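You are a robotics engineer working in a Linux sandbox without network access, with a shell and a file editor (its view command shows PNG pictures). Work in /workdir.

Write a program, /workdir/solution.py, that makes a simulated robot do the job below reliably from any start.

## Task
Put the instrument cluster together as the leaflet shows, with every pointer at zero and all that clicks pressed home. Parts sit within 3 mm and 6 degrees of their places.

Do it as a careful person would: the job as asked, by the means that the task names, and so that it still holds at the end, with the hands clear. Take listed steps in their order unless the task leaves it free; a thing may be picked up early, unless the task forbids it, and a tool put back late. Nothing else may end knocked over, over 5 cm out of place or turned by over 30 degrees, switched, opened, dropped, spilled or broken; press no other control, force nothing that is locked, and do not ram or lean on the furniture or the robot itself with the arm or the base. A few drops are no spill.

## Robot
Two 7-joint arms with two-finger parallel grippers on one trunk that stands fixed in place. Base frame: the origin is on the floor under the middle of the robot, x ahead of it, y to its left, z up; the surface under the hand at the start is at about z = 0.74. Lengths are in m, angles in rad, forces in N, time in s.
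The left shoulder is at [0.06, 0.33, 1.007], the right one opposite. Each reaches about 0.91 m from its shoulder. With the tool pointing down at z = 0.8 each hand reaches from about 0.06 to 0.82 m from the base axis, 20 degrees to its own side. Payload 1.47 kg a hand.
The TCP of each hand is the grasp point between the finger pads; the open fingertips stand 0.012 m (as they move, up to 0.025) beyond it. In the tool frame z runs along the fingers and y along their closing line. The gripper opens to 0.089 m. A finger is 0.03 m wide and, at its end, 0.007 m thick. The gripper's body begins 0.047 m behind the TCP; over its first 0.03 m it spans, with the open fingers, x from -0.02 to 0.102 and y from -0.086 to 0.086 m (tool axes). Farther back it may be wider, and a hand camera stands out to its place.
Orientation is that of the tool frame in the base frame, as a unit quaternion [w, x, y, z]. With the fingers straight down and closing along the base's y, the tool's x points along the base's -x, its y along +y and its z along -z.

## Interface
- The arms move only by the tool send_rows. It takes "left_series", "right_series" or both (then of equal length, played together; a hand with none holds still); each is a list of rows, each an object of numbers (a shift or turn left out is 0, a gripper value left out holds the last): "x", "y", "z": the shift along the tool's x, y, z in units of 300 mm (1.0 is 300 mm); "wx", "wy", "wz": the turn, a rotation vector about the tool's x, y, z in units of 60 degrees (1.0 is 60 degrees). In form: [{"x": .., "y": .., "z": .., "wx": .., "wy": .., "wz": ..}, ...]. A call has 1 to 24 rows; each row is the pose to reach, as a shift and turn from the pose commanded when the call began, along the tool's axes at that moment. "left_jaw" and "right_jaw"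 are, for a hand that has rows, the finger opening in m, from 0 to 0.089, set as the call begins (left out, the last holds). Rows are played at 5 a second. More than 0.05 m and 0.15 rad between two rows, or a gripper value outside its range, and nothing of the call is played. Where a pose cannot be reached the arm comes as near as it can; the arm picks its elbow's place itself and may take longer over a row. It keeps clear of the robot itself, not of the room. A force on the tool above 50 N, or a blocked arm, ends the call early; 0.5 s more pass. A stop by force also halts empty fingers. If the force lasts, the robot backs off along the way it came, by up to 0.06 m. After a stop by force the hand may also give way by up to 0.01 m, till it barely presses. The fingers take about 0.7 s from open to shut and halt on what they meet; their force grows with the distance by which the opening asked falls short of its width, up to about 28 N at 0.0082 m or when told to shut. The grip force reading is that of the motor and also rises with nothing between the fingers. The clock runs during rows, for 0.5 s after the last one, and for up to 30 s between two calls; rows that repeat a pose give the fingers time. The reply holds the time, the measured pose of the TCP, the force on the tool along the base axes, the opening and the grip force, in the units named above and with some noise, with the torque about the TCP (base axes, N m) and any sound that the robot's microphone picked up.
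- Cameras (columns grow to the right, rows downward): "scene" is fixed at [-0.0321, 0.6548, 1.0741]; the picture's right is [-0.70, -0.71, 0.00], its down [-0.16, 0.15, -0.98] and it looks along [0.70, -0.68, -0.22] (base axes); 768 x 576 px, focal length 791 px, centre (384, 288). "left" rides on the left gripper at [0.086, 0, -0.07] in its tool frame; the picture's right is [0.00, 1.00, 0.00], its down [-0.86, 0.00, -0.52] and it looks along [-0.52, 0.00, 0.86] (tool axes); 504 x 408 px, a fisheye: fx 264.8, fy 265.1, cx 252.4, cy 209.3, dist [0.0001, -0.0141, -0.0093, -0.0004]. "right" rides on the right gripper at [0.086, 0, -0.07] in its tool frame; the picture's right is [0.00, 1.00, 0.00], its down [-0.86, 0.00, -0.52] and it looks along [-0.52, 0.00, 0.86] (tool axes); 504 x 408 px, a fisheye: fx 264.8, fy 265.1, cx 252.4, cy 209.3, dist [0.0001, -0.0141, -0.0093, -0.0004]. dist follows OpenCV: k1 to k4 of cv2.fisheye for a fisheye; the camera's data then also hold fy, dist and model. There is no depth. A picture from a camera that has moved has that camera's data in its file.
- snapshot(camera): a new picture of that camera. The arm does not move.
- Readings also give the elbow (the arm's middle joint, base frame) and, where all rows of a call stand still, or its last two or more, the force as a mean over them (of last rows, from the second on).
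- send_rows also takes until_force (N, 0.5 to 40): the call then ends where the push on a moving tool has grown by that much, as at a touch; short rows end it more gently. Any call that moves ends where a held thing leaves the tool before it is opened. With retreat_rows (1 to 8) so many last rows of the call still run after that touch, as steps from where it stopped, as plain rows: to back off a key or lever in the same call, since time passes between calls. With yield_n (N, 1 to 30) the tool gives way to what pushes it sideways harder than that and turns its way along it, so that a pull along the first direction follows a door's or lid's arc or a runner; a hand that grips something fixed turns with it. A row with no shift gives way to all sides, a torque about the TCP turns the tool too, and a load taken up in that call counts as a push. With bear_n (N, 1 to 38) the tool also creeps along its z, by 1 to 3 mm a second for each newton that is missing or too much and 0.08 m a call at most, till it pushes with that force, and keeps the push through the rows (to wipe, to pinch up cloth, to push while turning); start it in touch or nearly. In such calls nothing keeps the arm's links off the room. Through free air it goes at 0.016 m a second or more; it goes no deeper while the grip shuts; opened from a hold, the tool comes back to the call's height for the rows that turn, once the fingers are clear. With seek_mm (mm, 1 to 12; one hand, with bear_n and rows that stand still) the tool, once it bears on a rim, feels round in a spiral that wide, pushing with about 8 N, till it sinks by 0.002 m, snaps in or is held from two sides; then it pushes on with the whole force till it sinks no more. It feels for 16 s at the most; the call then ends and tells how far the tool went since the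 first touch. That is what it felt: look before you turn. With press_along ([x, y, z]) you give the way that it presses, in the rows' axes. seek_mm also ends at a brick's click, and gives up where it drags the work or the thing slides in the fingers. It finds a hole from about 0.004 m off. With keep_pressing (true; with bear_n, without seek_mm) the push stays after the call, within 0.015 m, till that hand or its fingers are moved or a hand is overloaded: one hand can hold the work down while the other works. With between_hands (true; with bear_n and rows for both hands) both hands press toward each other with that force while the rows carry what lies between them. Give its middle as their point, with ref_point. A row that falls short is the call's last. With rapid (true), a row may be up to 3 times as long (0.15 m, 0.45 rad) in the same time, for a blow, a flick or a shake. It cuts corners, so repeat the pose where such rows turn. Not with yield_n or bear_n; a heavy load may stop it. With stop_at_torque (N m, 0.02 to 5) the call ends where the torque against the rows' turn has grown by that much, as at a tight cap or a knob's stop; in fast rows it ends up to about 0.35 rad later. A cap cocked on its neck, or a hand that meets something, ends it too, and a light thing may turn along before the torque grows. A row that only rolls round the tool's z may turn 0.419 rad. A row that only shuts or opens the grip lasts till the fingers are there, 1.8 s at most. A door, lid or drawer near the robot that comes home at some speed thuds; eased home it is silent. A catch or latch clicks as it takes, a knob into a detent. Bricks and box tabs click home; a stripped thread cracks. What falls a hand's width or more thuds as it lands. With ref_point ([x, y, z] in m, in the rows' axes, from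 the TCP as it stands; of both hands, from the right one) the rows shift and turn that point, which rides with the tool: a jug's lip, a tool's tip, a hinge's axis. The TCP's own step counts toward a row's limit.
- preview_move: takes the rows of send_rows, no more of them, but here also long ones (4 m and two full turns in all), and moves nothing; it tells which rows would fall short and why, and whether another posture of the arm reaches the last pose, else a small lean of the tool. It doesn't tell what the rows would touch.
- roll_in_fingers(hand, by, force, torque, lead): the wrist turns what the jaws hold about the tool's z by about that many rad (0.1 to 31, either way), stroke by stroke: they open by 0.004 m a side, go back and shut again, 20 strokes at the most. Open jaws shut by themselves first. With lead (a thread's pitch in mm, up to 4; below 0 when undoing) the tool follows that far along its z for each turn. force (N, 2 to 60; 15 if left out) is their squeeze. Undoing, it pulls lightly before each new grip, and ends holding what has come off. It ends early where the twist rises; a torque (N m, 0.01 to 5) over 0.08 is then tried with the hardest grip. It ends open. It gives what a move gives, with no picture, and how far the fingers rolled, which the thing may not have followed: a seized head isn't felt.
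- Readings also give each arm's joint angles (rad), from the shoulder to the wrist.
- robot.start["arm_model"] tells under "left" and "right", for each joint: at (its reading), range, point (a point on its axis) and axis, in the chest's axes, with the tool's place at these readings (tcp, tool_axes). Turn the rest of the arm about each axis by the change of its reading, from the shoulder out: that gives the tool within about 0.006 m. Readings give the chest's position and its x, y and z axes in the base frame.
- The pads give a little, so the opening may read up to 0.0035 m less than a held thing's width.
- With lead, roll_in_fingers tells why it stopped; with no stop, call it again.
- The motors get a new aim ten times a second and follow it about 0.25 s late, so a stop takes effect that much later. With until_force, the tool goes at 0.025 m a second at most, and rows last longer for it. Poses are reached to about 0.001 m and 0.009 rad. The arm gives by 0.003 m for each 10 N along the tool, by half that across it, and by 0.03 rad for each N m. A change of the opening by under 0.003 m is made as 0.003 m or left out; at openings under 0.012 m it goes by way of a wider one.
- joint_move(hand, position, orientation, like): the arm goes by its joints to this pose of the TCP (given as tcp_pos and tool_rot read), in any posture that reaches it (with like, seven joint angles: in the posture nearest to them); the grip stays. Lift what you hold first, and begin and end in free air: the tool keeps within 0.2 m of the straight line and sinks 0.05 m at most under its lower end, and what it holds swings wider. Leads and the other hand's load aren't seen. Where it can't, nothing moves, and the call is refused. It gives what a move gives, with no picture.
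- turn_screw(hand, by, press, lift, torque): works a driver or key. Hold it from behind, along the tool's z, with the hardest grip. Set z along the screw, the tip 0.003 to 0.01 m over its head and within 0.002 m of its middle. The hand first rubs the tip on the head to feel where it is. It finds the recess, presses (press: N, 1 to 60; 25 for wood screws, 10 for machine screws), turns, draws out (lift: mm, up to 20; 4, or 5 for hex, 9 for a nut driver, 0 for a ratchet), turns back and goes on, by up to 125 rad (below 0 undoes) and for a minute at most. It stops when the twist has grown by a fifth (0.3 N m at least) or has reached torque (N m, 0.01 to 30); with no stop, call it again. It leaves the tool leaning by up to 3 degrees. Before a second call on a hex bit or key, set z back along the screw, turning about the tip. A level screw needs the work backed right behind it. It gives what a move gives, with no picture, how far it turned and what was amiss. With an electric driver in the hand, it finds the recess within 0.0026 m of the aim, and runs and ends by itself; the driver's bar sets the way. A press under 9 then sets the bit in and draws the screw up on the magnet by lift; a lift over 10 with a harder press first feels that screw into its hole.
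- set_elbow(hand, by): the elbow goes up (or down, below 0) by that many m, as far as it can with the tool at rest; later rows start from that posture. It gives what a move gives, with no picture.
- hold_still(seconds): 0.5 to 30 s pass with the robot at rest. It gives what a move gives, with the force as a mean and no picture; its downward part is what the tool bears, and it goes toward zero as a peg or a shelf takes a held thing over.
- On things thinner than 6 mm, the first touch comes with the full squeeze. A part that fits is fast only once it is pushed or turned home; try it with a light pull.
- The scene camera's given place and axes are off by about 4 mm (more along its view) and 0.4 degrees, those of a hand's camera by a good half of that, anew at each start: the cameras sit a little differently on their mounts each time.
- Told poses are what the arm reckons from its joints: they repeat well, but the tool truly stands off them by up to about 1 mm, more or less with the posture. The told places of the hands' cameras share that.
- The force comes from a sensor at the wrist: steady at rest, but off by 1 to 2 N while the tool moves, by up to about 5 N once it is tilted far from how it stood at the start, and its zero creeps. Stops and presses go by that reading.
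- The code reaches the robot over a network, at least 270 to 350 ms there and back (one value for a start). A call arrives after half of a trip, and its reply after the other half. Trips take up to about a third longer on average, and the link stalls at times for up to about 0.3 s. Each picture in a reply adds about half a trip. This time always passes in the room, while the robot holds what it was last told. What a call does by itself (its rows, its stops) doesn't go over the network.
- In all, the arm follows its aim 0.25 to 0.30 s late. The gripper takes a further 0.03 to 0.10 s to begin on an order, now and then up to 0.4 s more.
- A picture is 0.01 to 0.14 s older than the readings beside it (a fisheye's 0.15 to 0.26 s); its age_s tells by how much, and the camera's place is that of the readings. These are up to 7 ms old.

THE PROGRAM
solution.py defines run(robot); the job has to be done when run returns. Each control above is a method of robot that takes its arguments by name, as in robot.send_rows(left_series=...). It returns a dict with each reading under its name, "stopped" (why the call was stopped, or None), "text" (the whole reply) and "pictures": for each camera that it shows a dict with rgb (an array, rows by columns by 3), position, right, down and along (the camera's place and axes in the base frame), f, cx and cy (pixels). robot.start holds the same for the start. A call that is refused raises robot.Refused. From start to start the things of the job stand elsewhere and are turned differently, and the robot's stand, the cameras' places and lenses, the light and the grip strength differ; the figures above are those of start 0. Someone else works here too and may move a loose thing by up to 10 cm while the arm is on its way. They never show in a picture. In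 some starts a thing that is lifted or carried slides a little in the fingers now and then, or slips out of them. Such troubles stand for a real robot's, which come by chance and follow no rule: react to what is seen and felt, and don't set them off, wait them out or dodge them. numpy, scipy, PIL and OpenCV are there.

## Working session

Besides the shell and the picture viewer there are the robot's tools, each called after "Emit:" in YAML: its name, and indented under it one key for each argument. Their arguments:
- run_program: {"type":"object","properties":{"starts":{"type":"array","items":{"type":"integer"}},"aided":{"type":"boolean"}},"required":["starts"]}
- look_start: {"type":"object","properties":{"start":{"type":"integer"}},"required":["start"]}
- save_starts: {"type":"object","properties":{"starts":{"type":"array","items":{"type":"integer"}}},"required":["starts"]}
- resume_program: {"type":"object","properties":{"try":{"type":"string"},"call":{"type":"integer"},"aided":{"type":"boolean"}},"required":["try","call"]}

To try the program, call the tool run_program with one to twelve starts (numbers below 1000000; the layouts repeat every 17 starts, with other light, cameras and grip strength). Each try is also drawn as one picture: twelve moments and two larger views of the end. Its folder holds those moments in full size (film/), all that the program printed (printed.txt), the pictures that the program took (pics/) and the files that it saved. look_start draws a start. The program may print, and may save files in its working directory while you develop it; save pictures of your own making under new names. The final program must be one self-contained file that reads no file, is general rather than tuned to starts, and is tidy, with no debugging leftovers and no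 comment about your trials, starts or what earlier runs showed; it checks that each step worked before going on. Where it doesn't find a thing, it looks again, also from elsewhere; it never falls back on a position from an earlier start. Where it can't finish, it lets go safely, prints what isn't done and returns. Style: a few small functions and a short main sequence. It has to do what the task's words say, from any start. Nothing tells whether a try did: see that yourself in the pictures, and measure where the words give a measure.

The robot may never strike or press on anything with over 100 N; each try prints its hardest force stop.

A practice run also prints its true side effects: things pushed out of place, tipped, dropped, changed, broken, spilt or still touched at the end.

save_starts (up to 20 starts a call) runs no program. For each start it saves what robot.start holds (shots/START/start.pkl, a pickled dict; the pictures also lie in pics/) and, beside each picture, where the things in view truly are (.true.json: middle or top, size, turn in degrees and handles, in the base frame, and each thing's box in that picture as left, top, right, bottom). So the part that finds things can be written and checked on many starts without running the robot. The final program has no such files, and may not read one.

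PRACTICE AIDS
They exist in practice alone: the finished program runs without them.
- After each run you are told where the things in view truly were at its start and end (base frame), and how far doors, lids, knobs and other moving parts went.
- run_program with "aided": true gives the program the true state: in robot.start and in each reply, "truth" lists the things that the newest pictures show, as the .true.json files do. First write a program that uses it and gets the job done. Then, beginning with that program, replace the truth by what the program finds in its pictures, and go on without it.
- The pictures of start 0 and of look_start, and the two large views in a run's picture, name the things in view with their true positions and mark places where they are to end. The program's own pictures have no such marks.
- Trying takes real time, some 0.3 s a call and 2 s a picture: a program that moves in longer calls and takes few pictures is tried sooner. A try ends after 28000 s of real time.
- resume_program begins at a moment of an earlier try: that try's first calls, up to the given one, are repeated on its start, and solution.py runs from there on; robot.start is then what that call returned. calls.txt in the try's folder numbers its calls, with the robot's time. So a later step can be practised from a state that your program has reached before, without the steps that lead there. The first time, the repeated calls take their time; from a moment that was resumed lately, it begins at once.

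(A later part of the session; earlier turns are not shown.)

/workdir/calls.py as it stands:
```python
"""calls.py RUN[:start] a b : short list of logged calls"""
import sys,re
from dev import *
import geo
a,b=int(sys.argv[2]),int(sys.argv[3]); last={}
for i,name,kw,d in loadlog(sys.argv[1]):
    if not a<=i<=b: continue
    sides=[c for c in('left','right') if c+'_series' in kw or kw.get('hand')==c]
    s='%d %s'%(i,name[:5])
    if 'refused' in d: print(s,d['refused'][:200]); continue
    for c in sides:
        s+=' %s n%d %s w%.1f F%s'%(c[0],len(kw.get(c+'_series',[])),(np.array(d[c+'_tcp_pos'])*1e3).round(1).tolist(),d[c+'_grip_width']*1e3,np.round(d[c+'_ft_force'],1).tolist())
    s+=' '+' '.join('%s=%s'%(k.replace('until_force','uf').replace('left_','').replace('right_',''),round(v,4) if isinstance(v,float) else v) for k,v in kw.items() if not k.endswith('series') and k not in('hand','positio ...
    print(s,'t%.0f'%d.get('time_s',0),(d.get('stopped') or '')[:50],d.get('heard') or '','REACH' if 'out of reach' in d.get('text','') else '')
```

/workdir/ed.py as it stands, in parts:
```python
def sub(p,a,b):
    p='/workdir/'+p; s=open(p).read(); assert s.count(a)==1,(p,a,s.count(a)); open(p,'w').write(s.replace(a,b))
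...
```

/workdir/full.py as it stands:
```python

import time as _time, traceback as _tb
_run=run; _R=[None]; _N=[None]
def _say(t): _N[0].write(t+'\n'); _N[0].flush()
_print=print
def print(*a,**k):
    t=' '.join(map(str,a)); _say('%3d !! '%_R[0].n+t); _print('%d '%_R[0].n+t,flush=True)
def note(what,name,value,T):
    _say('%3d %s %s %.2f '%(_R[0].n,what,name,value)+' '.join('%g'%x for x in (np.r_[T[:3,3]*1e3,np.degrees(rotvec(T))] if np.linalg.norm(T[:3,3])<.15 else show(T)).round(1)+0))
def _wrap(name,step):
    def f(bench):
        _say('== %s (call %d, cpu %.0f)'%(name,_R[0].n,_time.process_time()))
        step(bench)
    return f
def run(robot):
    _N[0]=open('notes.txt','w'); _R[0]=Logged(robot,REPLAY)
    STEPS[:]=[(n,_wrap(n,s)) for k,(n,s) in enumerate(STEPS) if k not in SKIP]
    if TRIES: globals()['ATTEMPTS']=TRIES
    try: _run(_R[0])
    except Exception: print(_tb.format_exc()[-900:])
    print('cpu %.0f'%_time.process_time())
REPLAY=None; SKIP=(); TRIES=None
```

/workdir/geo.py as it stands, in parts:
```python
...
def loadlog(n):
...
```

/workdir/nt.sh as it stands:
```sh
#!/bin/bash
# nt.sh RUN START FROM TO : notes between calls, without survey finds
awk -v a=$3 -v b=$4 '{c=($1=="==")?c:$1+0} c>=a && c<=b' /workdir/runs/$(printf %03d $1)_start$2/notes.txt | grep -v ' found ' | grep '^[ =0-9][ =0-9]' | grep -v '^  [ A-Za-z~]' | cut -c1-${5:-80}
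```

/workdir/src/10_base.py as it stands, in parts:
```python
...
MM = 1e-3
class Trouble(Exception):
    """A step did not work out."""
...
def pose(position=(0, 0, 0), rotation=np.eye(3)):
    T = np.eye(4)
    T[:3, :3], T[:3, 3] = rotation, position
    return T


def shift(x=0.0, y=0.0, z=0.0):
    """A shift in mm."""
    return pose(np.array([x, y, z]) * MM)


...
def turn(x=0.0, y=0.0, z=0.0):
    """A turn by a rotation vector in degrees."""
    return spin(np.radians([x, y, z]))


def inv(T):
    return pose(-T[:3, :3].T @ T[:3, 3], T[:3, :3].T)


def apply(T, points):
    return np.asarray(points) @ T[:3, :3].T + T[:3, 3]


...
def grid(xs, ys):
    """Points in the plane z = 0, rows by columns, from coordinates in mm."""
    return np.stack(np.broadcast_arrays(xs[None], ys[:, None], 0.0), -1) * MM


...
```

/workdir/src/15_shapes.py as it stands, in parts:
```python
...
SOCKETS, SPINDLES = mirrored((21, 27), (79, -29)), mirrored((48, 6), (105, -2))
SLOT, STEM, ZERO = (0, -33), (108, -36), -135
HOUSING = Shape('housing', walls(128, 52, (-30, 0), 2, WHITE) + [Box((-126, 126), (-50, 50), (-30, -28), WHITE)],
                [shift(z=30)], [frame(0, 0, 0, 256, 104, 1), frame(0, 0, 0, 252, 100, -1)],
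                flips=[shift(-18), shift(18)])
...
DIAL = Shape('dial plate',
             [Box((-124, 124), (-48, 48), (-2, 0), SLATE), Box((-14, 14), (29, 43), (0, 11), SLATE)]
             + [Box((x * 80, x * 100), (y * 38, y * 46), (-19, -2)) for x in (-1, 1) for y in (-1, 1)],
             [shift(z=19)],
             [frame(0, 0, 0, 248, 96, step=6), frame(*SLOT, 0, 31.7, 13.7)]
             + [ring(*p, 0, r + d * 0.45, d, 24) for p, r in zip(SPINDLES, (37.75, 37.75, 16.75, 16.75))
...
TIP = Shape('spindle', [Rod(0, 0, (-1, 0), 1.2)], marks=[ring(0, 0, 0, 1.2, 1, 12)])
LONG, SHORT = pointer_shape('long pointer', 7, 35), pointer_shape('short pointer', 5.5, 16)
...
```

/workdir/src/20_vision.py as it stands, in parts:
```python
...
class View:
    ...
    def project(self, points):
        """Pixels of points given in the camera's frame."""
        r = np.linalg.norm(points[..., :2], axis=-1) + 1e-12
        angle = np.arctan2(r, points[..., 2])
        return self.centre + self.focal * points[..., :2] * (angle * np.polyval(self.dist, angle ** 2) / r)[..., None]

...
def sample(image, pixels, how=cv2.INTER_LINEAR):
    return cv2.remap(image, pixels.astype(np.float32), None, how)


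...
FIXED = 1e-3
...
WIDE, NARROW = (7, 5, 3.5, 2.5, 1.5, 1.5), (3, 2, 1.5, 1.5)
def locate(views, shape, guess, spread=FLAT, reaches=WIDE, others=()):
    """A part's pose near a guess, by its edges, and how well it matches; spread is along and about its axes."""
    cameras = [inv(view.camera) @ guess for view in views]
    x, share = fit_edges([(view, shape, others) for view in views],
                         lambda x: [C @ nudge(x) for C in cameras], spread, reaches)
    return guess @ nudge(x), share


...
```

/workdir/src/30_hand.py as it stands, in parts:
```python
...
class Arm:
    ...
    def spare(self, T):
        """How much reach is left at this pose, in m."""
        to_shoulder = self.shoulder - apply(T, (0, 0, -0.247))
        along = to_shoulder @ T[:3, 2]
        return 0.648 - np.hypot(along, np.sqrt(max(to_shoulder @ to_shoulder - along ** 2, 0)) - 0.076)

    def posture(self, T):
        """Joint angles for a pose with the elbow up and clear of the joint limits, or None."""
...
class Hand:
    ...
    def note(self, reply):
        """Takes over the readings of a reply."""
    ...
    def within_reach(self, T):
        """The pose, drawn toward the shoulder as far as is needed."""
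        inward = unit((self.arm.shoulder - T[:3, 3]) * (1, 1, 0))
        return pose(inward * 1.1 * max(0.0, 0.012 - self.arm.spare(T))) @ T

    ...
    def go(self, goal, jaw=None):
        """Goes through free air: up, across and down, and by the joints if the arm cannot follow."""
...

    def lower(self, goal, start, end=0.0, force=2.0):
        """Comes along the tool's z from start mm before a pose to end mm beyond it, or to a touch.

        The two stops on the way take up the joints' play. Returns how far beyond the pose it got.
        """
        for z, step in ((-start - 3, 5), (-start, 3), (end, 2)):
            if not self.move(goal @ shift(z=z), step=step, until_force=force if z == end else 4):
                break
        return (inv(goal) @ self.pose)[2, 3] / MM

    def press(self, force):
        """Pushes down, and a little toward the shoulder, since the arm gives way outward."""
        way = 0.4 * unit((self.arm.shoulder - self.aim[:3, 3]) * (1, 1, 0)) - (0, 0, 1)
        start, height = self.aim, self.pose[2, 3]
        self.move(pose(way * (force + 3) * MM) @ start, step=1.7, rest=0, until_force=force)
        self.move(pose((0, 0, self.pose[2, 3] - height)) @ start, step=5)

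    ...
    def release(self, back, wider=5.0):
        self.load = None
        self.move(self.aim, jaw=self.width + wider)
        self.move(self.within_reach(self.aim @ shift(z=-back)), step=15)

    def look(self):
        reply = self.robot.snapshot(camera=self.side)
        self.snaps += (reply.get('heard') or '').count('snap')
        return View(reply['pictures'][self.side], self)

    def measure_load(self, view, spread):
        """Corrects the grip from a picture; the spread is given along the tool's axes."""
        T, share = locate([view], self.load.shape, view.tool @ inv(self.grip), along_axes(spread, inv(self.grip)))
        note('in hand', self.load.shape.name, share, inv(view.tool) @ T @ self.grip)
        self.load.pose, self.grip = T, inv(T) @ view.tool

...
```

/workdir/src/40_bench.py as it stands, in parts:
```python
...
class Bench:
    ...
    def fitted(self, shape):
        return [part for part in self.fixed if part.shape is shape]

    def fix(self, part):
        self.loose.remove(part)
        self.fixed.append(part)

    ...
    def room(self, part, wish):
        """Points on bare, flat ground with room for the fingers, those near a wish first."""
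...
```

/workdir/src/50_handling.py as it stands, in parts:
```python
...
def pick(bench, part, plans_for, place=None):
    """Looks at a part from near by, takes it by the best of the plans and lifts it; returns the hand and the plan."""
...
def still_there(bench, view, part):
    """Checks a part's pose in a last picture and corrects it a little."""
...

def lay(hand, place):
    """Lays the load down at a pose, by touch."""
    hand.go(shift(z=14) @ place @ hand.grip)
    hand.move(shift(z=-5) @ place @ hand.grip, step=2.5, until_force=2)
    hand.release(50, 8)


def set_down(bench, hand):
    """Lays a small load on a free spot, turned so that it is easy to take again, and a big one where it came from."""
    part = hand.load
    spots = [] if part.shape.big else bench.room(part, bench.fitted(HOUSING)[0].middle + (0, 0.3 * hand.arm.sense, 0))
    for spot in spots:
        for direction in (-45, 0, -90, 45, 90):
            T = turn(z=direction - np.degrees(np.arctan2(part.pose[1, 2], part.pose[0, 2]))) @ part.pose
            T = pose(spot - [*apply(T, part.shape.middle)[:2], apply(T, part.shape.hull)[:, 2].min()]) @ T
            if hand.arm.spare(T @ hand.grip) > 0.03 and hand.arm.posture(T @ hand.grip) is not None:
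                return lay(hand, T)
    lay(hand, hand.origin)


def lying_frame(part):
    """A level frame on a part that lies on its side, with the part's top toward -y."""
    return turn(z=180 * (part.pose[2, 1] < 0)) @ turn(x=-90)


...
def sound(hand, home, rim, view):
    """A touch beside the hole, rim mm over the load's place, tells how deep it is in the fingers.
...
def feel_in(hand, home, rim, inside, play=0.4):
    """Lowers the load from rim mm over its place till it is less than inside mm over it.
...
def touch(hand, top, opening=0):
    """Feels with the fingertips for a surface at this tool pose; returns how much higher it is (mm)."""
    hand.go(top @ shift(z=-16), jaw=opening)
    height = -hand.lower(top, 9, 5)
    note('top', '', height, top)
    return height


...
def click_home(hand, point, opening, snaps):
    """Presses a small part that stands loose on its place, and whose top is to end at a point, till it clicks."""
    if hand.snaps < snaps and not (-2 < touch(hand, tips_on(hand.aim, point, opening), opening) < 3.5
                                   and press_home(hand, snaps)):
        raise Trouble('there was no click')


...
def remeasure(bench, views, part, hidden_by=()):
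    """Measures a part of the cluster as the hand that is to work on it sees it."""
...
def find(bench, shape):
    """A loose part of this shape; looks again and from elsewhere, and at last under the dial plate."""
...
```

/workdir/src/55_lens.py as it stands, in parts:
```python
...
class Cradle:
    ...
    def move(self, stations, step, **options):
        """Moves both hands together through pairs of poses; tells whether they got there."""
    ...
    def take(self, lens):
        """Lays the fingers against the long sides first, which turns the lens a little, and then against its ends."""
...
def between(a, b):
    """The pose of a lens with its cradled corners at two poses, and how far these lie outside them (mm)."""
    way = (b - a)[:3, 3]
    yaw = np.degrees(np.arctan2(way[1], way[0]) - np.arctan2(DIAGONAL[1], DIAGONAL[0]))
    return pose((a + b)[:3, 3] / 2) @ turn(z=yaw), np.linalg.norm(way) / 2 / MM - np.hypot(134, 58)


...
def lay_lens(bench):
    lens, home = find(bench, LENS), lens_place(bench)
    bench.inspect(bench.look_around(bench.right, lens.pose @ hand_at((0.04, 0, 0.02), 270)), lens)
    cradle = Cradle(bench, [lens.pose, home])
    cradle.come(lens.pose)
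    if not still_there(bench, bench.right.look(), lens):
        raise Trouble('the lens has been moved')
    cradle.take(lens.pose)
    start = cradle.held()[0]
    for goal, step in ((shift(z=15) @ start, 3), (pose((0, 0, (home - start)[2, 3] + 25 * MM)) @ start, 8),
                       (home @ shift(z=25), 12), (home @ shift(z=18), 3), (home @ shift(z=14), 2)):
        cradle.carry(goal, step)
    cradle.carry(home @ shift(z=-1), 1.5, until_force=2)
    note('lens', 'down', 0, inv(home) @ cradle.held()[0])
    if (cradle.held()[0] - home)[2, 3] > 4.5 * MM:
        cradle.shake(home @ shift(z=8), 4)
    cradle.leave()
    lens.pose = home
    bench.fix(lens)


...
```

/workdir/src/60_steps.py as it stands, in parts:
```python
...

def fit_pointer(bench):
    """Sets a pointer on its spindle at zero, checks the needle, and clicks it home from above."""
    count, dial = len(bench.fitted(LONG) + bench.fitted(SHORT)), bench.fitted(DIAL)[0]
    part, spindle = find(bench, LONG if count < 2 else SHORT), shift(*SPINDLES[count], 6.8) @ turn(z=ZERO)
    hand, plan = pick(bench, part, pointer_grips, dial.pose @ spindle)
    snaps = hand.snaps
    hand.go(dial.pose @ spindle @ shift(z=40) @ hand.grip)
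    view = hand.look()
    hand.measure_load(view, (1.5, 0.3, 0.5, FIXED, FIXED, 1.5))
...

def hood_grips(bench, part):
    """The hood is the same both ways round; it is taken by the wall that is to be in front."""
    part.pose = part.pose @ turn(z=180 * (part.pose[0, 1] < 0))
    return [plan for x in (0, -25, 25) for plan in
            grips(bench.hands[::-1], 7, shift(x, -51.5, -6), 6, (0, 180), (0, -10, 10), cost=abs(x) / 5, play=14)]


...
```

View /workdir/v/a.png

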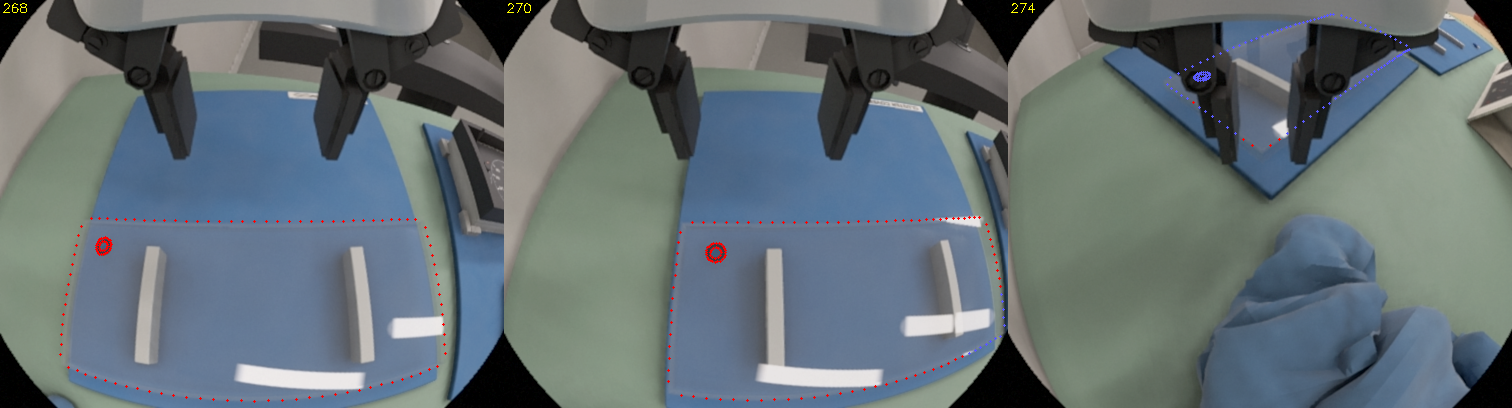

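```bash
cd /workdir && cat > e1.py <<'E'
from ed import *
between('src/30_hand.py','    def lower(self','    def press(self','''    def lower(self, goal, start, end=0.0, force=2.0):
        """Comes from start mm before a pose to end mm beyond it, or to a touch; returns how far beyond it got.

        A load goes straight down, and empty fingers along themselves. Two stops on the way take up the joints' play.
        """
        way = np.array([0, 0, -1.0]) if self.load else goal[:3, 2]
        for z, step in ((-start - 3, 5), (-start, 3), (end, 2)):
            if not self.move(shift(*way * z) @ goal, step=step, until_force=force if z == end else 4):
                break
        return (self.pose - goal)[:3, 3] @ way / MM

''')
sub('src/55_lens.py','''    if not still_there(bench, bench.right.look(), lens):
        raise Trouble('the lens has been moved')
''','')
between('src/60_steps.py','def fit_pointer(bench):','def hood_grips','''def needle_angle(hand, part, home):
    """Measures a pointer that stands on its spindle: by how many degrees the red of its needle is turned from zero."""
    view, angles = hand.look(), np.arange(-40, 40.1, 0.5)
    hub = locate([view], part.shape, home, (1, 1, 0.5, FIXED, FIXED, 8))[0][:3, 3]
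    needle = grid(part.shape.solids[1].high[0] / MM * np.linspace(0.7, 0.95, 8), np.zeros(1))[0] - (0, 0, 5 * MM)
    fan = np.array([apply(inv(view.camera) @ pose(hub, home[:3, :3]) @ turn(z=angle), needle) for angle in angles])
    red = sample(view.tint[..., 0], view.project(fan)).mean(1)
    red -= np.median(red)
    if red.max() < 0.1:
        raise Trouble('the pointer is not on its spindle')
    angle = np.average(angles, weights=(red - red.max() / 2).clip(0))
    part.pose = pose(hub, home[:3, :3]) @ turn(z=angle)
    note('needle', part.shape.name, red.max(), inv(home) @ part.pose)
    return angle


def fit_pointer(bench):
    """Sets a pointer on its spindle, turns it till the needle is seen at zero, and clicks it home from above."""
    count, dial = len(bench.fitted(LONG) + bench.fitted(SHORT)), bench.fitted(DIAL)[0]
    part, spindle = find(bench, LONG if count < 2 else SHORT), shift(*SPINDLES[count], 6.8) @ turn(z=ZERO)
    hand, plan = pick(bench, part, pointer_grips, dial.pose @ spindle)
    snaps = hand.snaps
    hand.go(dial.pose @ spindle @ shift(z=40) @ hand.grip)
    view = hand.look()
    hand.measure_load(view, (1.5, 0.3, 0.5, FIXED, FIXED, 1.5))
    tip = remeasure(bench, [view], dial, [part]) @ spindle
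    home = locate([view], TIP, tip, (0.3, 0.3, FIXED, FIXED, FIXED, FIXED), NARROW)[0] @ shift(z=4.5)
    note('spindle', '', 0, inv(tip) @ home)
    sound(hand, home, 5.5, view)
    feel_in(hand, home, 5.5, 4)
    for attempt in range(6):
        hand.release(22)
        angle = needle_angle(hand, part, home @ shift(z=1))
        if abs(angle) < 2 + 0.4 * attempt or hand.snaps > snaps:
            break
        hand.lower(part.pose @ plan.grip, 8, force=4)
        hand.take(part, plan.grip, plan.width)
        hand.move(part.pose @ turn(z=-angle) @ inv(part.pose) @ hand.aim)
    else:
        raise Trouble('the pointer does not stay at zero')
    click_home(hand, home[:3, 3], 0, snaps + 1)
    hand.move(hand.aim, jaw=30)
    bench.fix(part)
    if abs(needle_angle(hand, part, home)) > 6:
        print('A pointer is fast, but not at zero.')


''')
between('src/50_handling.py','def lay(hand, place):','def lying_frame','''def lay(hand, place):
    """Lays the load down at a pose, by touch."""
    hand.go(shift(z=14) @ place @ hand.grip)
    hand.move(shift(z=-8) @ place @ hand.grip, step=2.5, until_force=2)
    hand.release(50, 8)


def set_down(bench, hand):
    """Lays a small load on a free spot, turned so that it is easy to take again, and a big one where it came from."""
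    part = hand.load
    spots = [] if part.shape.big else bench.room(part, bench.fitted(HOUSING)[0].middle + (0, 0.3 * hand.arm.sense, 0))
    for spot in spots:
        for direction in (-45, 0, -90, 45, 90):
            T = turn(z=direction - np.degrees(np.arctan2(part.pose[1, 2], part.pose[0, 2]))) @ part.pose
            T = pose(spot - [*apply(T, part.shape.middle)[:2], apply(T, part.shape.hull)[:, 2].min()]) @ T
            if hand.arm.spare(T @ hand.grip) > 0.03 and hand.arm.posture(T @ hand.grip) is not None:
                return lay(hand, T)
    lay(hand, hand.within_reach(hand.origin @ hand.grip) @ inv(hand.grip))


''')
E
python3 e1.py && echo "TRIES=2; SKIP=(2,3,4,5,6)" > x.py && ./mk.sh full.py x.py
```

```text
(no output)
```

Emit:
run_program:
  starts: [1,5,14,10]
  aided: true

```text
start 1: the program ran to its end; ended at 946 s after 524 calls; force stops 1, the hardest at 50 N; side effects: none; picture: runs/025_start1/film.png
truly, at the start (base frame, m): cluster circuit board middle [0.653, 0.02, 0.786], turned -90.0 degrees; dial plate middle [0.727, 0.319, 0.759], turned 1.0 degrees; blue dial lamp middle [0.553, 0.2, 0.754], turned 11.0 degrees; blue dial lamp middle [0.528, 0.296, 0.754], turned -91.0 degrees; blue dial lamp middle [0.446, 0.245, 0.754], turned -42.0 degrees; blue dial lamp middle [0.413, 0.266, 0.754], turned -146.0 degrees; mileage display middle [0.601, 0.409, 0.756], turned -105.0 degrees; long orange pointer middle [0.494, 0.229, 0.759], turned -90.0 degrees; long orange pointer middle [0.494, 0.337, 0.759], turned -90.0 degrees; short orange pointer middle [0.5, 0.277, 0.759], turned -90.0 degrees; short orange pointer middle [0.5, 0.385, 0.759], turned -90.0 degrees; black cluster hood middle [0.504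, -0.302, 0.759], turned -97.0 degrees; clear cluster lens middle [0.651, -0.32, 0.763], turned -97.0 degrees; red trip button middle [0.404, 0.079, 0.746], turned 120.0 degrees; wide blue kit board middle [0.565, 0.158, 0.75], turned -90.0 degrees; cluster housing middle [0.503, 0.02, 0.763], turned -90.0 degrees
truly, at the end (base frame, m): cluster circuit board middle [0.504, 0.019, 0.786], turned -90.0 degrees; dial plate middle [0.505, 0.019, 0.777], turned -90.0 degrees; blue dial lamp middle [0.554, 0.2, 0.754], turned 1.0 degrees; blue dial lamp middle [0.528, 0.295, 0.754], turned -89.0 degrees; mileage display middle [0.601, 0.409, 0.756], turned -105.0 degrees; long orange pointer middle [0.501, 0.075, 0.788], turned -90.0 degrees; long orange pointer middle [0.501, -0.021, 0.788], turned -90.0 degrees; short orange pointer middle [0.499, -0.083, 0.787], turned -91.0 degrees; black cluster hood middle [0.504, 0.02, 0.788], turned -90.0 degrees; clear cluster lens middle [0.504, 0.02, 0.796], turned -90.0 degrees; red trip button middle [0.621, 0.322, 0.754], turned 83.0 degrees; small blue kit board middle [0.572, -0.311, 0.753], turned -97.0 degrees; wide blue kit board middle [0.565, 0.158, 0.75], turned -90.0 degrees
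408 button: the button did not go in
517 button: the button did not go in
524 Not done: button
524 cpu 116

start 5: the program ran to its end; ended at 682 s after 351 calls; force stops 0; side effects: none; picture: runs/025_start5/film.png
truly, at the start (base frame, m): cluster circuit board middle [0.603, 0.02, 0.786], turned -90.0 degrees; dial plate middle [0.603, 0.305, 0.763], turned -90.0 degrees; blue dial lamp middle [0.73, 0.283, 0.746], turned 31.0 degrees; blue dial lamp middle [0.474, 0.171, 0.754], turned -160.0 degrees; blue dial lamp middle [0.698, 0.108, 0.746], turned -13.0 degrees; blue dial lamp middle [0.681, 0.237, 0.746], turned 9.0 degrees; mileage display middle [0.424, 0.42, 0.756], turned -160.0 degrees; long orange pointer middle [0.444, 0.229, 0.759], turned -90.0 degrees; long orange pointer middle [0.444, 0.337, 0.759], turned -90.0 degrees; short orange pointer middle [0.45, 0.277, 0.759], turned -90.0 degrees; short orange pointer middle [0.45, 0.385, 0.759], turned -90.0 degrees; black cluster hood middle [0.416, -0.316, 0.759], turned -87.0 degrees; clear cluster lens middle [0.618, -0.308, 0.763], turned -89.0 degrees; red trip button middle [0.385, 0.286, 0.754], turned 159.0 degrees; cluster housing middle [0.453, 0.02, 0.763], turned -90.0 degrees; small blue kit board middle [0.538, -0.309, 0.753], turned -89.0 degrees
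truly, at the end (base frame, m): cluster circuit board middle [0.453, 0.019, 0.782], turned -90.0 degrees; dial plate middle [0.453, 0.019, 0.773], turned -90.0 degrees; blue dial lamp middle [0.73, 0.283, 0.746], turned 31.0 degrees; blue dial lamp middle [0.474, 0.17, 0.754], turned -88.0 degrees; blue dial lamp middle [0.681, 0.237, 0.746], turned 9.0 degrees; mileage display middle [0.424, 0.42, 0.756], turned -160.0 degrees; long orange pointer middle [0.45, -0.02, 0.783], turned -89.0 degrees; long orange pointer middle [0.45, 0.076, 0.783], turned -90.0 degrees; short orange pointer middle [0.449, -0.083, 0.783], turned -89.0 degrees; short orange pointer middle [0.448, 0.127, 0.783], turned -90.0 degrees; black cluster hood middle [0.453, 0.02, 0.784], turned -90.0 degrees; clear cluster lens middle [0.453, 0.02, 0.792], turned -90.0 degrees; red trip button middle [0.417, -0.089, 0.807], turned 68.0 degrees; small blue kit board middle [0.538, -0.309, 0.753], turned -89.0 degrees; wide blue kit board middle [0.515, 0.158, 0.75], turned -90.0 degrees
351 The cluster is put together.
351 cpu 83

start 14: the program ran to its end; ended at 574 s after 275 calls; force stops 0; side effects: none; picture: runs/025_start14/film.png
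truly, at the start (base frame, m): cluster circuit board middle [0.753, -0.03, 0.786], turned -90.0 degrees; dial plate middle [0.753, 0.255, 0.763], turned -90.0 degrees; blue dial lamp middle [0.869, 0.189, 0.746], turned -82.0 degrees; blue dial lamp middle [0.513, 0.222, 0.754], turned -38.0 degrees; blue dial lamp middle [0.841, 0.054, 0.746], turned 172.0 degrees; blue dial lamp middle [0.707, 0.212, 0.754], turned -171.0 degrees; mileage display middle [0.629, 0.39, 0.756], turned 86.0 degrees; long orange pointer middle [0.594, 0.179, 0.759], turned -90.0 degrees; long orange pointer middle [0.594, 0.287, 0.759], turned -90.0 degrees; short orange pointer middle [0.6, 0.227, 0.759], turned -90.0 degrees; short orange pointer middle [0.6, 0.335, 0.759], turned -90.0 degrees; black cluster hood middle [0.614, -0.398, 0.759], turned 101.0 degrees; clear cluster lens middle [0.75, -0.373, 0.763], turned -84.0 degrees; red trip button middle [0.555, 0.329, 0.754], turned 96.0 degrees; wide blue kit board middle [0.665, 0.108, 0.75], turned -90.0 degrees; cluster housing middle [0.603, -0.03, 0.763], turned -90.0 degrees
truly, at the end (base frame, m): cluster circuit board middle [0.604, -0.031, 0.782], turned -90.0 degrees; dial plate middle [0.604, -0.031, 0.773], turned -90.0 degrees; blue dial lamp middle [0.869, 0.189, 0.746], turned -82.0 degrees; blue dial lamp middle [0.513, 0.221, 0.754], turned -38.0 degrees; blue dial lamp middle [0.841, 0.054, 0.746], turned 172.0 degrees; blue dial lamp middle [0.708, 0.212, 0.754], turned -171.0 degrees; mileage display middle [0.629, 0.39, 0.756], turned 86.0 degrees; long orange pointer middle [0.601, -0.07, 0.783], turned -89.0 degrees; long orange pointer middle [0.601, 0.026, 0.783], turned -90.0 degrees; short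 orange pointer middle [0.599, 0.077, 0.783], turned -88.0 degrees; short orange pointer middle [0.599, -0.133, 0.782], turned -90.0 degrees; black cluster hood middle [0.614, -0.398, 0.759], turned 101.0 degrees; clear cluster lens middle [0.75, -0.373, 0.763], turned -84.0 degrees; red trip button middle [0.555, 0.329, 0.754], turned 96.0 degrees; small blue kit board middle [0.67, -0.381, 0.753], turned -84.0 degrees
219 pointer: there was no click
272 pointer: the short pointer is no longer there
275 Not done: pointer, hood, lens, catches of the lens, button
275 cpu 170

start 10: the program ran to its end; ended at 880 s after 424 calls; force stops 0; side effects: none; picture: runs/025_start10/film.png
truly, at the start (base frame, m): cluster circuit board middle [0.703, 0.07, 0.786], turned -90.0 degrees; dial plate middle [0.764, 0.42, 0.759], turned -173.0 degrees; blue dial lamp middle [0.795, 0.326, 0.746], turned 28.0 degrees; blue dial lamp middle [0.792, 0.243, 0.746], turned -12.0 degrees; blue dial lamp middle [0.794, 0.187, 0.746], turned 93.0 degrees; blue dial lamp middle [0.634, 0.28, 0.754], turned -75.0 degrees; mileage display middle [0.605, 0.45, 0.76], turned -90.0 degrees; long orange pointer middle [0.544, 0.279, 0.759], turned -90.0 degrees; long orange pointer middle [0.544, 0.387, 0.759], turned -90.0 degrees; short orange pointer middle [0.55, 0.327, 0.759], turned -90.0 degrees; short orange pointer middle [0.55, 0.435, 0.759], turned -90.0 degrees; black cluster hood middle [0.528, -0.28, 0.759], turned 107.0 degrees; clear cluster lens middle [0.71, -0.246, 0.763], turned -86.0 degrees; red trip button middle [0.451, 0.365, 0.746], turned 125.0 degrees; wide blue kit board middle [0.615, 0.208, 0.75], turned -90.0 degrees; cluster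 housing middle [0.553, 0.07, 0.763], turned -90.0 degrees
truly, at the end (base frame, m): cluster circuit board middle [0.552, 0.069, 0.782], turned -90.0 degrees; dial plate middle [0.552, 0.069, 0.773], turned -90.0 degrees; blue dial lamp middle [0.795, 0.326, 0.746], turned 28.0 degrees; blue dial lamp middle [0.792, 0.243, 0.746], turned -12.0 degrees; blue dial lamp middle [0.794, 0.187, 0.746], turned 93.0 degrees; blue dial lamp middle [0.635, 0.28, 0.754], turned 14.0 degrees; mileage display middle [0.605, 0.45, 0.76], turned -90.0 degrees; long orange pointer middle [0.549, 0.029, 0.783], turned -89.0 degrees; long orange pointer middle [0.549, 0.126, 0.783], turned -89.0 degrees; short orange pointer middle [0.547, -0.033, 0.783], turned -92.0 degrees; short orange pointer middle [0.547, 0.177, 0.783], turned -88.0 degrees; black cluster hood middle [0.553, 0.07, 0.784], turned 90.0 degrees; clear cluster lens middle [0.553, 0.07, 0.792], turned -90.0 degrees; red trip button middle [0.516, -0.039, 0.807], turned 35.0 degrees; small blue kit board middle [0.63, -0.251, 0.753], turned -86.0 degrees; wide blue kit board middle [0.615, 0.208, 0.75], turned -90.0 degrees
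88 dial plate: the dial plate does not lie right
424 The cluster is put together.
424 cpu 171
```

```bash
cd /workdir; ./nt.sh 25 1 235 420 110; echo; ./nt.sh 25 5 235 420 110
```

```text
235 needle short pointer 0.33 1.1 0 0.1 0 0 -0.6
239 top  0.05 500.6 -86.5 812.4 -45.8 179.9
244 needle short pointer 0.44 0.7 0 0 0 0 0.2
== hood (call 244, cpu 81)
244 plan right 1.25 453.8 -298.6 785.9 82.9 179.8
249 remeasure housing 0.75 -1 0.7 3.6 0 0 0.1
249 plan right 1.25 453.8 -298.6 785.9 82.9 179.8
253 inspect hood 0.70 505.6 -301.8 773 -97 0.2
253 plan right 1.25 454.4 -295.5 786.6 83 179.8
255 still hood 0.70 1.6 -0.6 -1.2 0 0 0.1
262 in hand hood 1.00 0 0 1.5 -0.2 0.2 0
264 in hand hood 0.85 0 0.1 -0.1 0.2 0 0
266 in hand hood 0.97 0 0 0.1 0 0 0
269 over  1.30 0 -0.1 1.3 0 -0.1 0.1
272 lies hood 0.97 0 0 -0.7 -0.1 -1 0.2
== lens (call 272, cpu 83)
277 remeasure hood 0.67 0.9 -1.8 -0.8 0 0 -0.2
282 remeasure hood 0.71 -2.2 0.1 1.3 0 0 0.1
286 inspect lens 0.56 651.4 -318.7 768.3 -96.7 0
291 carry 0.3 0.34 651.3 -318.8 768.3 -98.4 0
292 carry -0.5 0.34 651.5 -319 768.5 -98.6 0
293 carry -0.8 2.44 651.7 -319 768.5 -98.7 0
294 carry -1.0 4.42 651.3 -319.3 782.3 -98.8 0
295 carry -0.9 4.59 651.5 -319 824.4 -98.6 0
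296 carry -1.1 4.08 630.3 -270 824.6 -97.5 0
297 carry -0.9 4.27 608.8 -221.2 823.7 -96.2 0
298 carry -1.0 4.63 586.8 -173 823.9 -95 0
299 carry -1.2 4.70 565.9 -123.8 823.8 -94 0
300 carry -1.1 4.97 544.3 -75.6 824.3 -92.6 0
301 carry -1.2 4.29 522.7 -26.6 824.3 -91.3 0
302 carry -1.5 4.75 501.4 21.9 823.3 -90.1 0
303 carry -1.2 4.92 501.4 22.4 817.3 -90.2 0
304 carry -1.4 4.85 501.6 22.3 812.9 -90.1 0
305 lens down 0.00 0 -0.1 10.4 0 0 0.1
== catches of the lens (call 309, cpu 84)
314 top  1.89 501.4 22.2 824.3 -0.1 180
== button (call 317, cpu 84)
317 plan left 8.15 398.6 80.7 772.6 180 168
323 inspect button 0.77 403.2 79.6 753.1 0 0
323 plan left 8.05 398.4 79.4 773 180 168
324 joints left 0.00 418.1 86.5 817 -178.9 169.6
328 still button 0.74 0.6 0.2 0 0 0 0
333 plan left 1.32 466.7 -84.3 832.7 89.2 168
336 in hand button 0.49 1.3 0 0.3 0 0 0
336 remeasure dial plate 0.41 -0.7 1.3 2 0 0 0.6
339 over  7.77 0.2 0.5 7.8 0.1 -0.1 0
342 over  8.17 -0.2 -0.1 8.2 0.1 -0.1 0
345 over  7.97 0.9 -0.5 8 0 0 0.1
348 over  7.87 0.2 -0.4 7.9 0 0 0.1
351 over  7.97 0.1 0.3 8 0 0 0.1
354 over  8.07 -0.5 0.3 8.1 0 0 0.1
357 over  7.97 -0.3 0.1 8 0 0 0.1
360 over  8.07 1 0.4 8.1 0 -0.1 0.1
363 over  8.07 -0.3 -0.4 8.1 0 0 0.1
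366 over  8.07 0.7 0 8.1 0 -0.1 0.1
369 over  7.87 -0.4 0.5 7.9 0 0 0.1
372 over  7.97 0.5 -0.9 8 0 0 0.1
375 over  7.07 -0.5 -1.2 7.1 0 0 0.1
378 over  8.07 -0.1 0.9 8.1 -0.1 0 -0.2
381 over  7.77 -0.8 -0.2 7.8 -0.1 0 -0.2
384 over  7.87 1.6 1 7.9 0 0 0.3
387 over  8.17 1 0.7 8.2 -0.1 0 -0.2
390 over  7.97 0.4 -0.6 8 0 0 0.3
393 over  7.87 -0.8 0.8 7.9 -0.1 -0.1 0.1
396 over  7.67 -0.2 -1.1 7.7 -0.1 -0.1 0.1
399 over  8.07 0.6 0.6 8.1 -0.1 -0.1 0.1
402 over  8.07 -0.6 -1.1 8.1 -0.1 -0.1 0.1
405 over  7.97 -1.3 0.4 8 0 0 0.1
408 over  7.97 0.1 1.2 8 0 0 0.1
408 !! button: the button did not go in
== button (call 415, cpu 87)

238 top  -0.47 453.7 -87.5 815 -43.8 179.8
243 needle short pointer 0.65 1.4 -0.1 0.2 0 0 -0.2
== hood (call 243, cpu 80)
243 plan right 1.25 364.3 -318.6 783.2 93.2 179.7
248 remeasure housing 0.97 -1 -0.8 -0.1 0 0 -0.1
248 plan right 1.25 364.3 -318.6 783.2 93.2 179.7
252 inspect hood 0.79 415.5 -316 769.7 -86.8 0.4
252 plan right 1.25 364 -318.9 783.1 93.2 179.6
254 still hood 0.72 0 0 0 0 0 0
261 in hand hood 0.98 0.1 -0.1 0.1 -0.3 -0.1 0.1
263 in hand hood 0.91 0 0 -0.4 0.3 0 0
265 in hand hood 0.92 0 0 0 0 0 0
268 over  -1.00 0.3 0.4 -0.7 0.3 -0.2 0.1
271 lies hood 0.88 0.3 0.4 -0.9 0.1 0 0.2
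== lens (call 271, cpu 81)
276 remeasure hood 0.97 -0.1 -0.3 -0.1 0 0 -0.1
281 remeasure hood 0.93 0.1 0.1 0 0 0 0.1
285 inspect lens 0.58 616.9 -308.2 766.8 -89.2 0
290 carry -0.5 0.05 616.6 -308.2 767.1 -90.8 0
291 carry -0.7 2.08 616.7 -308.4 767 -90.8 0
292 carry -0.9 3.52 616.6 -308.8 767.2 -91.1 0
293 carry -1.1 3.55 616.8 -308.2 781.8 -91.3 0
294 carry -0.7 4.30 616.8 -309.2 821.8 -91 0
295 carry -1.0 4.40 593.3 -261.8 821.5 -90.9 0
296 carry -0.9 4.27 570.5 -215 821.9 -91 0
297 carry -0.8 4.67 546.8 -167.9 821.7 -90.6 0
298 carry -0.8 5.12 523.5 -120.6 821.8 -90.4 0
299 carry -0.7 4.95 500.4 -73.6 821.9 -90.1 0
300 carry -0.9 5.38 476.7 -27 821.7 -90.1 0
301 carry -0.7 5.24 453.2 20.1 822.2 -90 0
302 carry -0.8 4.68 453.4 20.6 815.4 -90 0
303 carry -0.7 5.52 453.6 19.7 811.1 -89.9 0
304 lens down 0.00 0.2 0 3.3 0 0 -0.2
== catches of the lens (call 305, cpu 82)
310 top  1.89 453.2 20.2 822.3 0 180
== button (call 313, cpu 82)
313 plan left 1.25 385.1 286.9 777.9 180 180
319 inspect button 0.83 386 286 762 0 0
319 plan left 1.25 386 286 779.5 180 180
321 still button 0.75 -1.4 -0.3 0 0 0 0
326 plan left 1.25 419.8 -90.1 832.8 89.9 180
329 in hand button 0.54 0.1 0.1 0 0 0 0
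329 remeasure dial plate 0.58 -0.7 -2 -1.6 0 0 -0.1
332 over  5.26 -0.3 0.8 5.3 0.1 0.1 0.2
335 over  5.16 -0.7 0.5 5.2 0.1 0.1 0
338 over  4.66 -0.5 0.3 4.7 0.1 0.1 0
341 over  5.16 -0.6 0.3 5.2 0.1 0.1 0
344 over  2.76 -0.3 -0.1 2.8 0.1 0.1 0
351 !! The cluster is put together.
351 !! cpu 83
```

```bash
cd /workdir && ./nt.sh 25 14 195 275 110; echo; ./nt.sh 25 10 58 170 110
```

```text
201 in hand short pointer 0.56 0.5 0 0.1 0 0 0.2
201 remeasure dial plate 0.53 1.5 1.6 2.5 0 0 0.1
201 spindle  0.00 0.2 0 4.5 0 0 0
204 touch short pointer 1.89 604.2 -142.4 814.1 -44.6 172
207 over  3.17 -0.5 0.4 3.2 -0.1 0 0.1
210 needle short pointer 0.74 0.4 0.4 0 0 0 -1
214 top  -1.01 601.2 -133.1 814.9 -44.6 172
219 !! pointer: there was no click
== pointer (call 222, cpu 81)
265 plan None inf 882 -232.8 768.9 -105 180
266 joints left 0.00 625.6 -23.3 876.4 0.1 178.8
272 inspect short pointer 0.15 882 -232.8 750 75 0
272 !! pointer: the short pointer is no longer there
275 !! Not done: pointer, hood, lens, catches of the lens, button
275 !! cpu 170

 61 joints left 0.00 604.1 8.4 869.9 90.2 170.5
 65 remeasure housing 0.52 -0.3 -0.3 -1 0 0 -0.1
 65 plan left 10.25 775.9 384.6 791.1 7.4 172.3
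 69 inspect dial plate 0.85 763.9 420 760.6 -172.3 2.6
 69 plan left 10.25 775.7 385.2 791.5 7.7 172.6
 71 still dial plate 0.94 0.1 0 0.2 0 0 -0.1
 78 in hand dial plate 0.99 0 0.9 -0.2 0 0.1 0.1
 80 in hand dial plate 0.98 0 0 0 0.1 0 0
 82 in hand dial plate 0.98 0 -0.1 -0.1 0 0 0
 85 over  1.38 -0.4 0.1 1.3 0.2 -0.1 -0.2
 88 lies dial plate 0.51 0.6 0.3 2.5 0.2 1.6 -0.7
 88 !! dial plate: the dial plate does not lie right
== dial plate (call 91, cpu 74)
106 plan left 2.30 584.5 70.9 804.4 0.4 179.5
110 remeasure housing 0.90 1.7 -1.7 -1.5 0 0 0.1
110 plan left 1.25 589.5 71 804.5 -179.6 179.5
115 inspect dial plate 0.85 553 68.7 775 -89.5 0.3
115 plan left 3.25 583.9 68.9 803 -179.5 179.7
117 still dial plate 0.90 -0.5 0.1 0.1 0 0 -0.1
124 in hand dial plate 0.86 0.3 -0.1 0.7 -0.1 0.2 0.1
126 in hand dial plate 0.85 0 0 0 0 0 0
128 in hand dial plate 0.83 0 0 0 0 0 0
131 over  -0.10 0.1 0.1 -0.2 0.2 -0.3 -0.1
134 lies dial plate 0.79 0.5 0.2 -0.8 0.2 0.1 0
== pointer (call 134, cpu 115)
134 plan left 1.25 553.1 378.6 782.4 -44.8 180
138 inspect long pointer 0.81 552.9 378.9 763.2 134.6 0
138 plan left 1.25 552.9 378.9 782.2 -45.4 180
140 still long pointer 0.84 -1.6 0.2 -0.1 0 0 0.9
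147 in hand long pointer 0.54 -0.8 -0.2 -0.1 0 0 -0.1
147 remeasure dial plate 0.93 -0.2 -0.6 0.4 0 0 -0.1
147 spindle  0.00 0 -0.1 4.5 0 0 0
150 touch long pointer -0.59 556 113.3 812 -44.9 179.9
153 over  1.20 0.2 -0.1 1.2 0.1 -0.1 -0.1
156 needle long pointer 0.47 0.2 -0.2 -0.2 0 0 5.9
164 needle long pointer 0.45 -0.8 -0.9 -0.1 0 0 -2.7
```

```bash
cd /workdir && cat > tr.py <<'E'
"""tr.py RUN:START word : history of the true pose of things"""
import sys
from geo import loadlog
last={}
for i,name,kw,d in loadlog(sys.argv[1]):
    if len(sys.argv)>3 and not int(sys.argv[3])<=i<=int(sys.argv[4]): continue
    ts=[t for t in d.get('truth') or [] if any(w in t['name'] for w in sys.argv[2].split(',')) and 'centre' in t]
    for t in ts:
        s=(t['name'],tuple(t['centre']),t.get('yaw'),t.get('tilt'))
        if s not in last: print(i,*s,t.get('foot_top_z'))
        last[s]=1
E
python3 tr.py 25:1 circuit,housing | head -40; python3 calls.py 25:14 201 219; python3 tr.py 25:14 'short' 195 230; python3 tr.py 25:10 'dial plate' 60 140
```

```text
0 cluster circuit board (0.653, 0.02, 0.786) -90.0 0 [0.76, 0.812]
0 cluster housing (0.503, 0.02, 0.763) -90.0 0 [0.748, 0.778]
46 cluster circuit board (0.653, 0.02, 0.805) -90.0 0 [0.779, 0.832]
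47 cluster circuit board (0.653, 0.02, 0.875) -90.0 0 [0.848, 0.901]
49 cluster circuit board (0.502, 0.022, 0.83) -90.0 0 [0.803, 0.856]
51 cluster circuit board (0.502, 0.022, 0.812) -90.0 0 [0.785, 0.838]
53 cluster circuit board (0.502, 0.022, 0.809) -90.0 0 [0.783, 0.835]
54 cluster circuit board (0.502, 0.022, 0.804) -90.0 1 [0.777, 0.832]
58 cluster circuit board (0.502, 0.021, 0.805) -90.0 0 [0.779, 0.832]
59 cluster circuit board (0.502, 0.021, 0.802) -90.0 0 [0.775, 0.828]
61 cluster circuit board (0.501, 0.022, 0.806) -90.0 0 [0.779, 0.832]
62 cluster circuit board (0.501, 0.022, 0.804) -90.0 0 [0.777, 0.831]
63 cluster circuit board (0.501, 0.022, 0.803) -90.0 0 [0.777, 0.83]
65 cluster circuit board (0.503, 0.022, 0.807) -90.0 0 [0.78, 0.834]
66 cluster circuit board (0.502, 0.022, 0.806) -90.0 0 [0.779, 0.832]
67 cluster circuit board (0.502, 0.022, 0.803) -90.0 0 [0.776, 0.829]
67 cluster housing (0.503, 0.021, 0.763) -90.0 0 [0.748, 0.778]
68 cluster circuit board (0.503, 0.022, 0.803) -90.0 0 [0.776, 0.829]
69 cluster circuit board (0.501, 0.023, 0.807) -90.0 1 [0.78, 0.835]
71 cluster circuit board (0.502, 0.021, 0.802) -90.0 1 [0.774, 0.83]
71 cluster housing (0.502, 0.021, 0.763) -90.0 0 [0.748, 0.778]
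75 cluster circuit board (0.502, 0.022, 0.804) -90.0 0 [0.777, 0.831]
77 cluster circuit board (0.502, 0.021, 0.808) -90.0 1 [0.781, 0.836]
78 cluster circuit board (0.502, 0.021, 0.804) -90.0 1 [0.777, 0.832]
79 cluster circuit board (0.502, 0.02, 0.782) -90.0 0 [0.756, 0.808]
131 cluster circuit board (0.503, 0.021, 0.782) -90.0 0 [0.756, 0.808]
163 cluster circuit board (0.504, 0.021, 0.782) -90.0 0 [0.756, 0.808]
179 cluster circuit board (0.503, 0.02, 0.782) -90.0 0 [0.756, 0.808]
232 cluster circuit board (0.503, 0.019, 0.782) -90.0 0 [0.756, 0.808]
324 cluster circuit board (0.504, 0.019, 0.786) -90.0 5 [0.756, 0.817]
324 cluster housing (0.506, 0.02, 0.768) -90.0 5 [0.748, 0.787]
201 snaps camera=left t0   
202 send_ l n6 [604.4, -142.6, 821.9] w11.2 F[0.6, 0.1, -0.6] uf=4 t379   
203 send_ l n2 [605.4, -141.9, 818.8] w11.2 F[0.6, 0.4, -0.6] uf=4 t380   
204 send_ l n5 [604.2, -142.4, 814.1] w11.2 F[0.4, 0.3, -0.9] uf=1.5 t382 stopped in row 5 (left hand): the force on the too  
205 send_ l n3 [606.6, -138.1, 818.7] w11.2 F[0.6, 0.4, -0.7] uf=4 t383   
206 send_ l n3 [606.7, -138.0, 815.2] w11.2 F[0.4, 0.3, -0.4] uf=4 t385   
207 send_ l n6 [606.4, -138.9, 811.5] w11.2 F[0.3, 0.0, -0.6] uf=2.0 t386 stopped in row 4 (left hand): the force on the too  
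208 send_ l n2 [606.2, -138.0, 811.6] w16.1 F[0.6, 0.0, -0.9] jaw=0.0162 t388   
209 send_ l n3 [603.7, -135.6, 833.3] w16.1 F[0.4, 0.3, -0.9]  t389   
210 snaps camera=left t0   
211 send_ l n2 [599.3, -132.0, 830.7] w0.0 F[0.4, 0.0, -1.1] jaw=0.0 t391   
212 send_ l n2 [600.4, -132.2, 827.1] w0.0 F[0.0, 0.2, -0.6] uf=4 t392   
213 send_ l n3 [600.3, -131.9, 823.8] w0.0 F[0.2, 0.2, -0.6] uf=4 t393   
214 send_ l n8 [601.6, -133.6, 814.0] w0.0 F[0.6, 0.2, -0.2] uf=2.0 t396 stopped in row 7 (left hand): the force on the too  
215 send_ l n16 [600.2, -133.0, 811.7] w0.0 F[0.4, -0.4, 1.4] uf=22 t400 stopped in row 16 (left hand): the force on the to  
216 send_ l n2 [601.5, -133.6, 811.8] w0.0 F[-0.9, 0.9, 2.3]  t401   
217 send_ l n23 [600.1, -132.5, 811.6] w0.0 F[-2.3, 2.6, 4.0] uf=32 t407 stopped in row 23 (left hand): the force on the to  
218 send_ l n2 [601.7, -133.9, 811.7] w0.0 F[-1.6, 2.2, 3.2]  t408   
219 send_ l n2 [598.7, -130.3, 850.1] w0.0 F[0.4, 0.1, -1.0]  t409   
195 short orange pointer (0.599, 0.077, 0.783) -88.0 0 [0.778, 0.788]
195 short orange pointer (0.6, 0.335, 0.759) -90.0 0 [0.754, 0.764]
198 short orange pointer (0.6, 0.335, 0.759) -90.0 1 [0.754, 0.764]
199 short orange pointer (0.601, 0.335, 0.779) -90.0 1 [0.774, 0.784]
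200 short orange pointer (0.599, -0.131, 0.817) -90.0 1 [0.812, 0.822]
202 short orange pointer (0.596, -0.135, 0.797) -90.0 1 [0.792, 0.802]
203 short orange pointer (0.597, -0.135, 0.794) -90.0 1 [0.789, 0.799]
204 short orange pointer (0.596, -0.135, 0.789) -90.0 1 [0.784, 0.794]
205 short orange pointer (0.598, -0.131, 0.793) -90.0 1 [0.788, 0.799]
206 short orange pointer (0.599, -0.131, 0.79) -90.0 1 [0.785, 0.795]
207 short orange pointer (0.599, 0.078, 0.783) -89.0 0 [0.778, 0.788]
207 short orange pointer (0.598, -0.132, 0.786) -90.0 1 [0.781, 0.792]
208 short orange pointer (0.598, -0.132, 0.784) -90.0 0 [0.779, 0.789]
214 short orange pointer (0.599, 0.078, 0.783) -88.0 0 [0.778, 0.788]
214 short orange pointer (0.599, -0.132, 0.784) -90.0 2 [0.779, 0.79]
215 short orange pointer (0.599, -0.132, 0.782) -90.0 9 [0.776, 0.789]
216 short orange pointer (0.599, -0.132, 0.783) -90.0 7 [0.776, 0.789]
218 short orange pointer (0.599, -0.133, 0.783) -90.0 7 [0.776, 0.789]
219 short orange pointer (0.599, -0.133, 0.782) -90.0 12 [0.775, 0.79]
60 dial plate (0.764, 0.42, 0.759) -173.0 2 [0.739, 0.779]
75 dial plate (0.765, 0.419, 0.759) -173.0 2 [0.739, 0.779]
76 dial plate (0.765, 0.42, 0.779) -173.0 2 [0.759, 0.799]
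77 dial plate (0.765, 0.419, 0.843) -173.0 2 [0.823, 0.863]
79 dial plate (0.555, 0.072, 0.822) -90.0 0 [0.806, 0.838]
81 dial plate (0.554, 0.072, 0.817) -90.0 0 [0.801, 0.833]
83 dial plate (0.555, 0.072, 0.812) -90.0 0 [0.797, 0.828]
84 dial plate (0.554, 0.072, 0.81) -90.0 0 [0.795, 0.825]
85 dial plate (0.555, 0.072, 0.777) -90.0 0 [0.761, 0.792]
86 dial plate (0.553, 0.07, 0.773) -90.0 0 [0.758, 0.788]
121 dial plate (0.553, 0.069, 0.773) -90.0 0 [0.758, 0.788]
122 dial plate (0.552, 0.069, 0.793) -90.0 0 [0.777, 0.808]
123 dial plate (0.553, 0.069, 0.844) -90.0 0 [0.828, 0.86]
124 dial plate (0.553, 0.069, 0.843) -90.0 0 [0.827, 0.859]
125 dial plate (0.552, 0.071, 0.821) -90.0 0 [0.805, 0.836]
127 dial plate (0.553, 0.07, 0.815) -90.0 0 [0.8, 0.83]
129 dial plate (0.552, 0.07, 0.811) -90.0 0 [0.796, 0.826]
130 dial plate (0.553, 0.071, 0.809) -90.0 0 [0.792, 0.825]
131 dial plate (0.553, 0.07, 0.774) -90.0 0 [0.758, 0.79]
```

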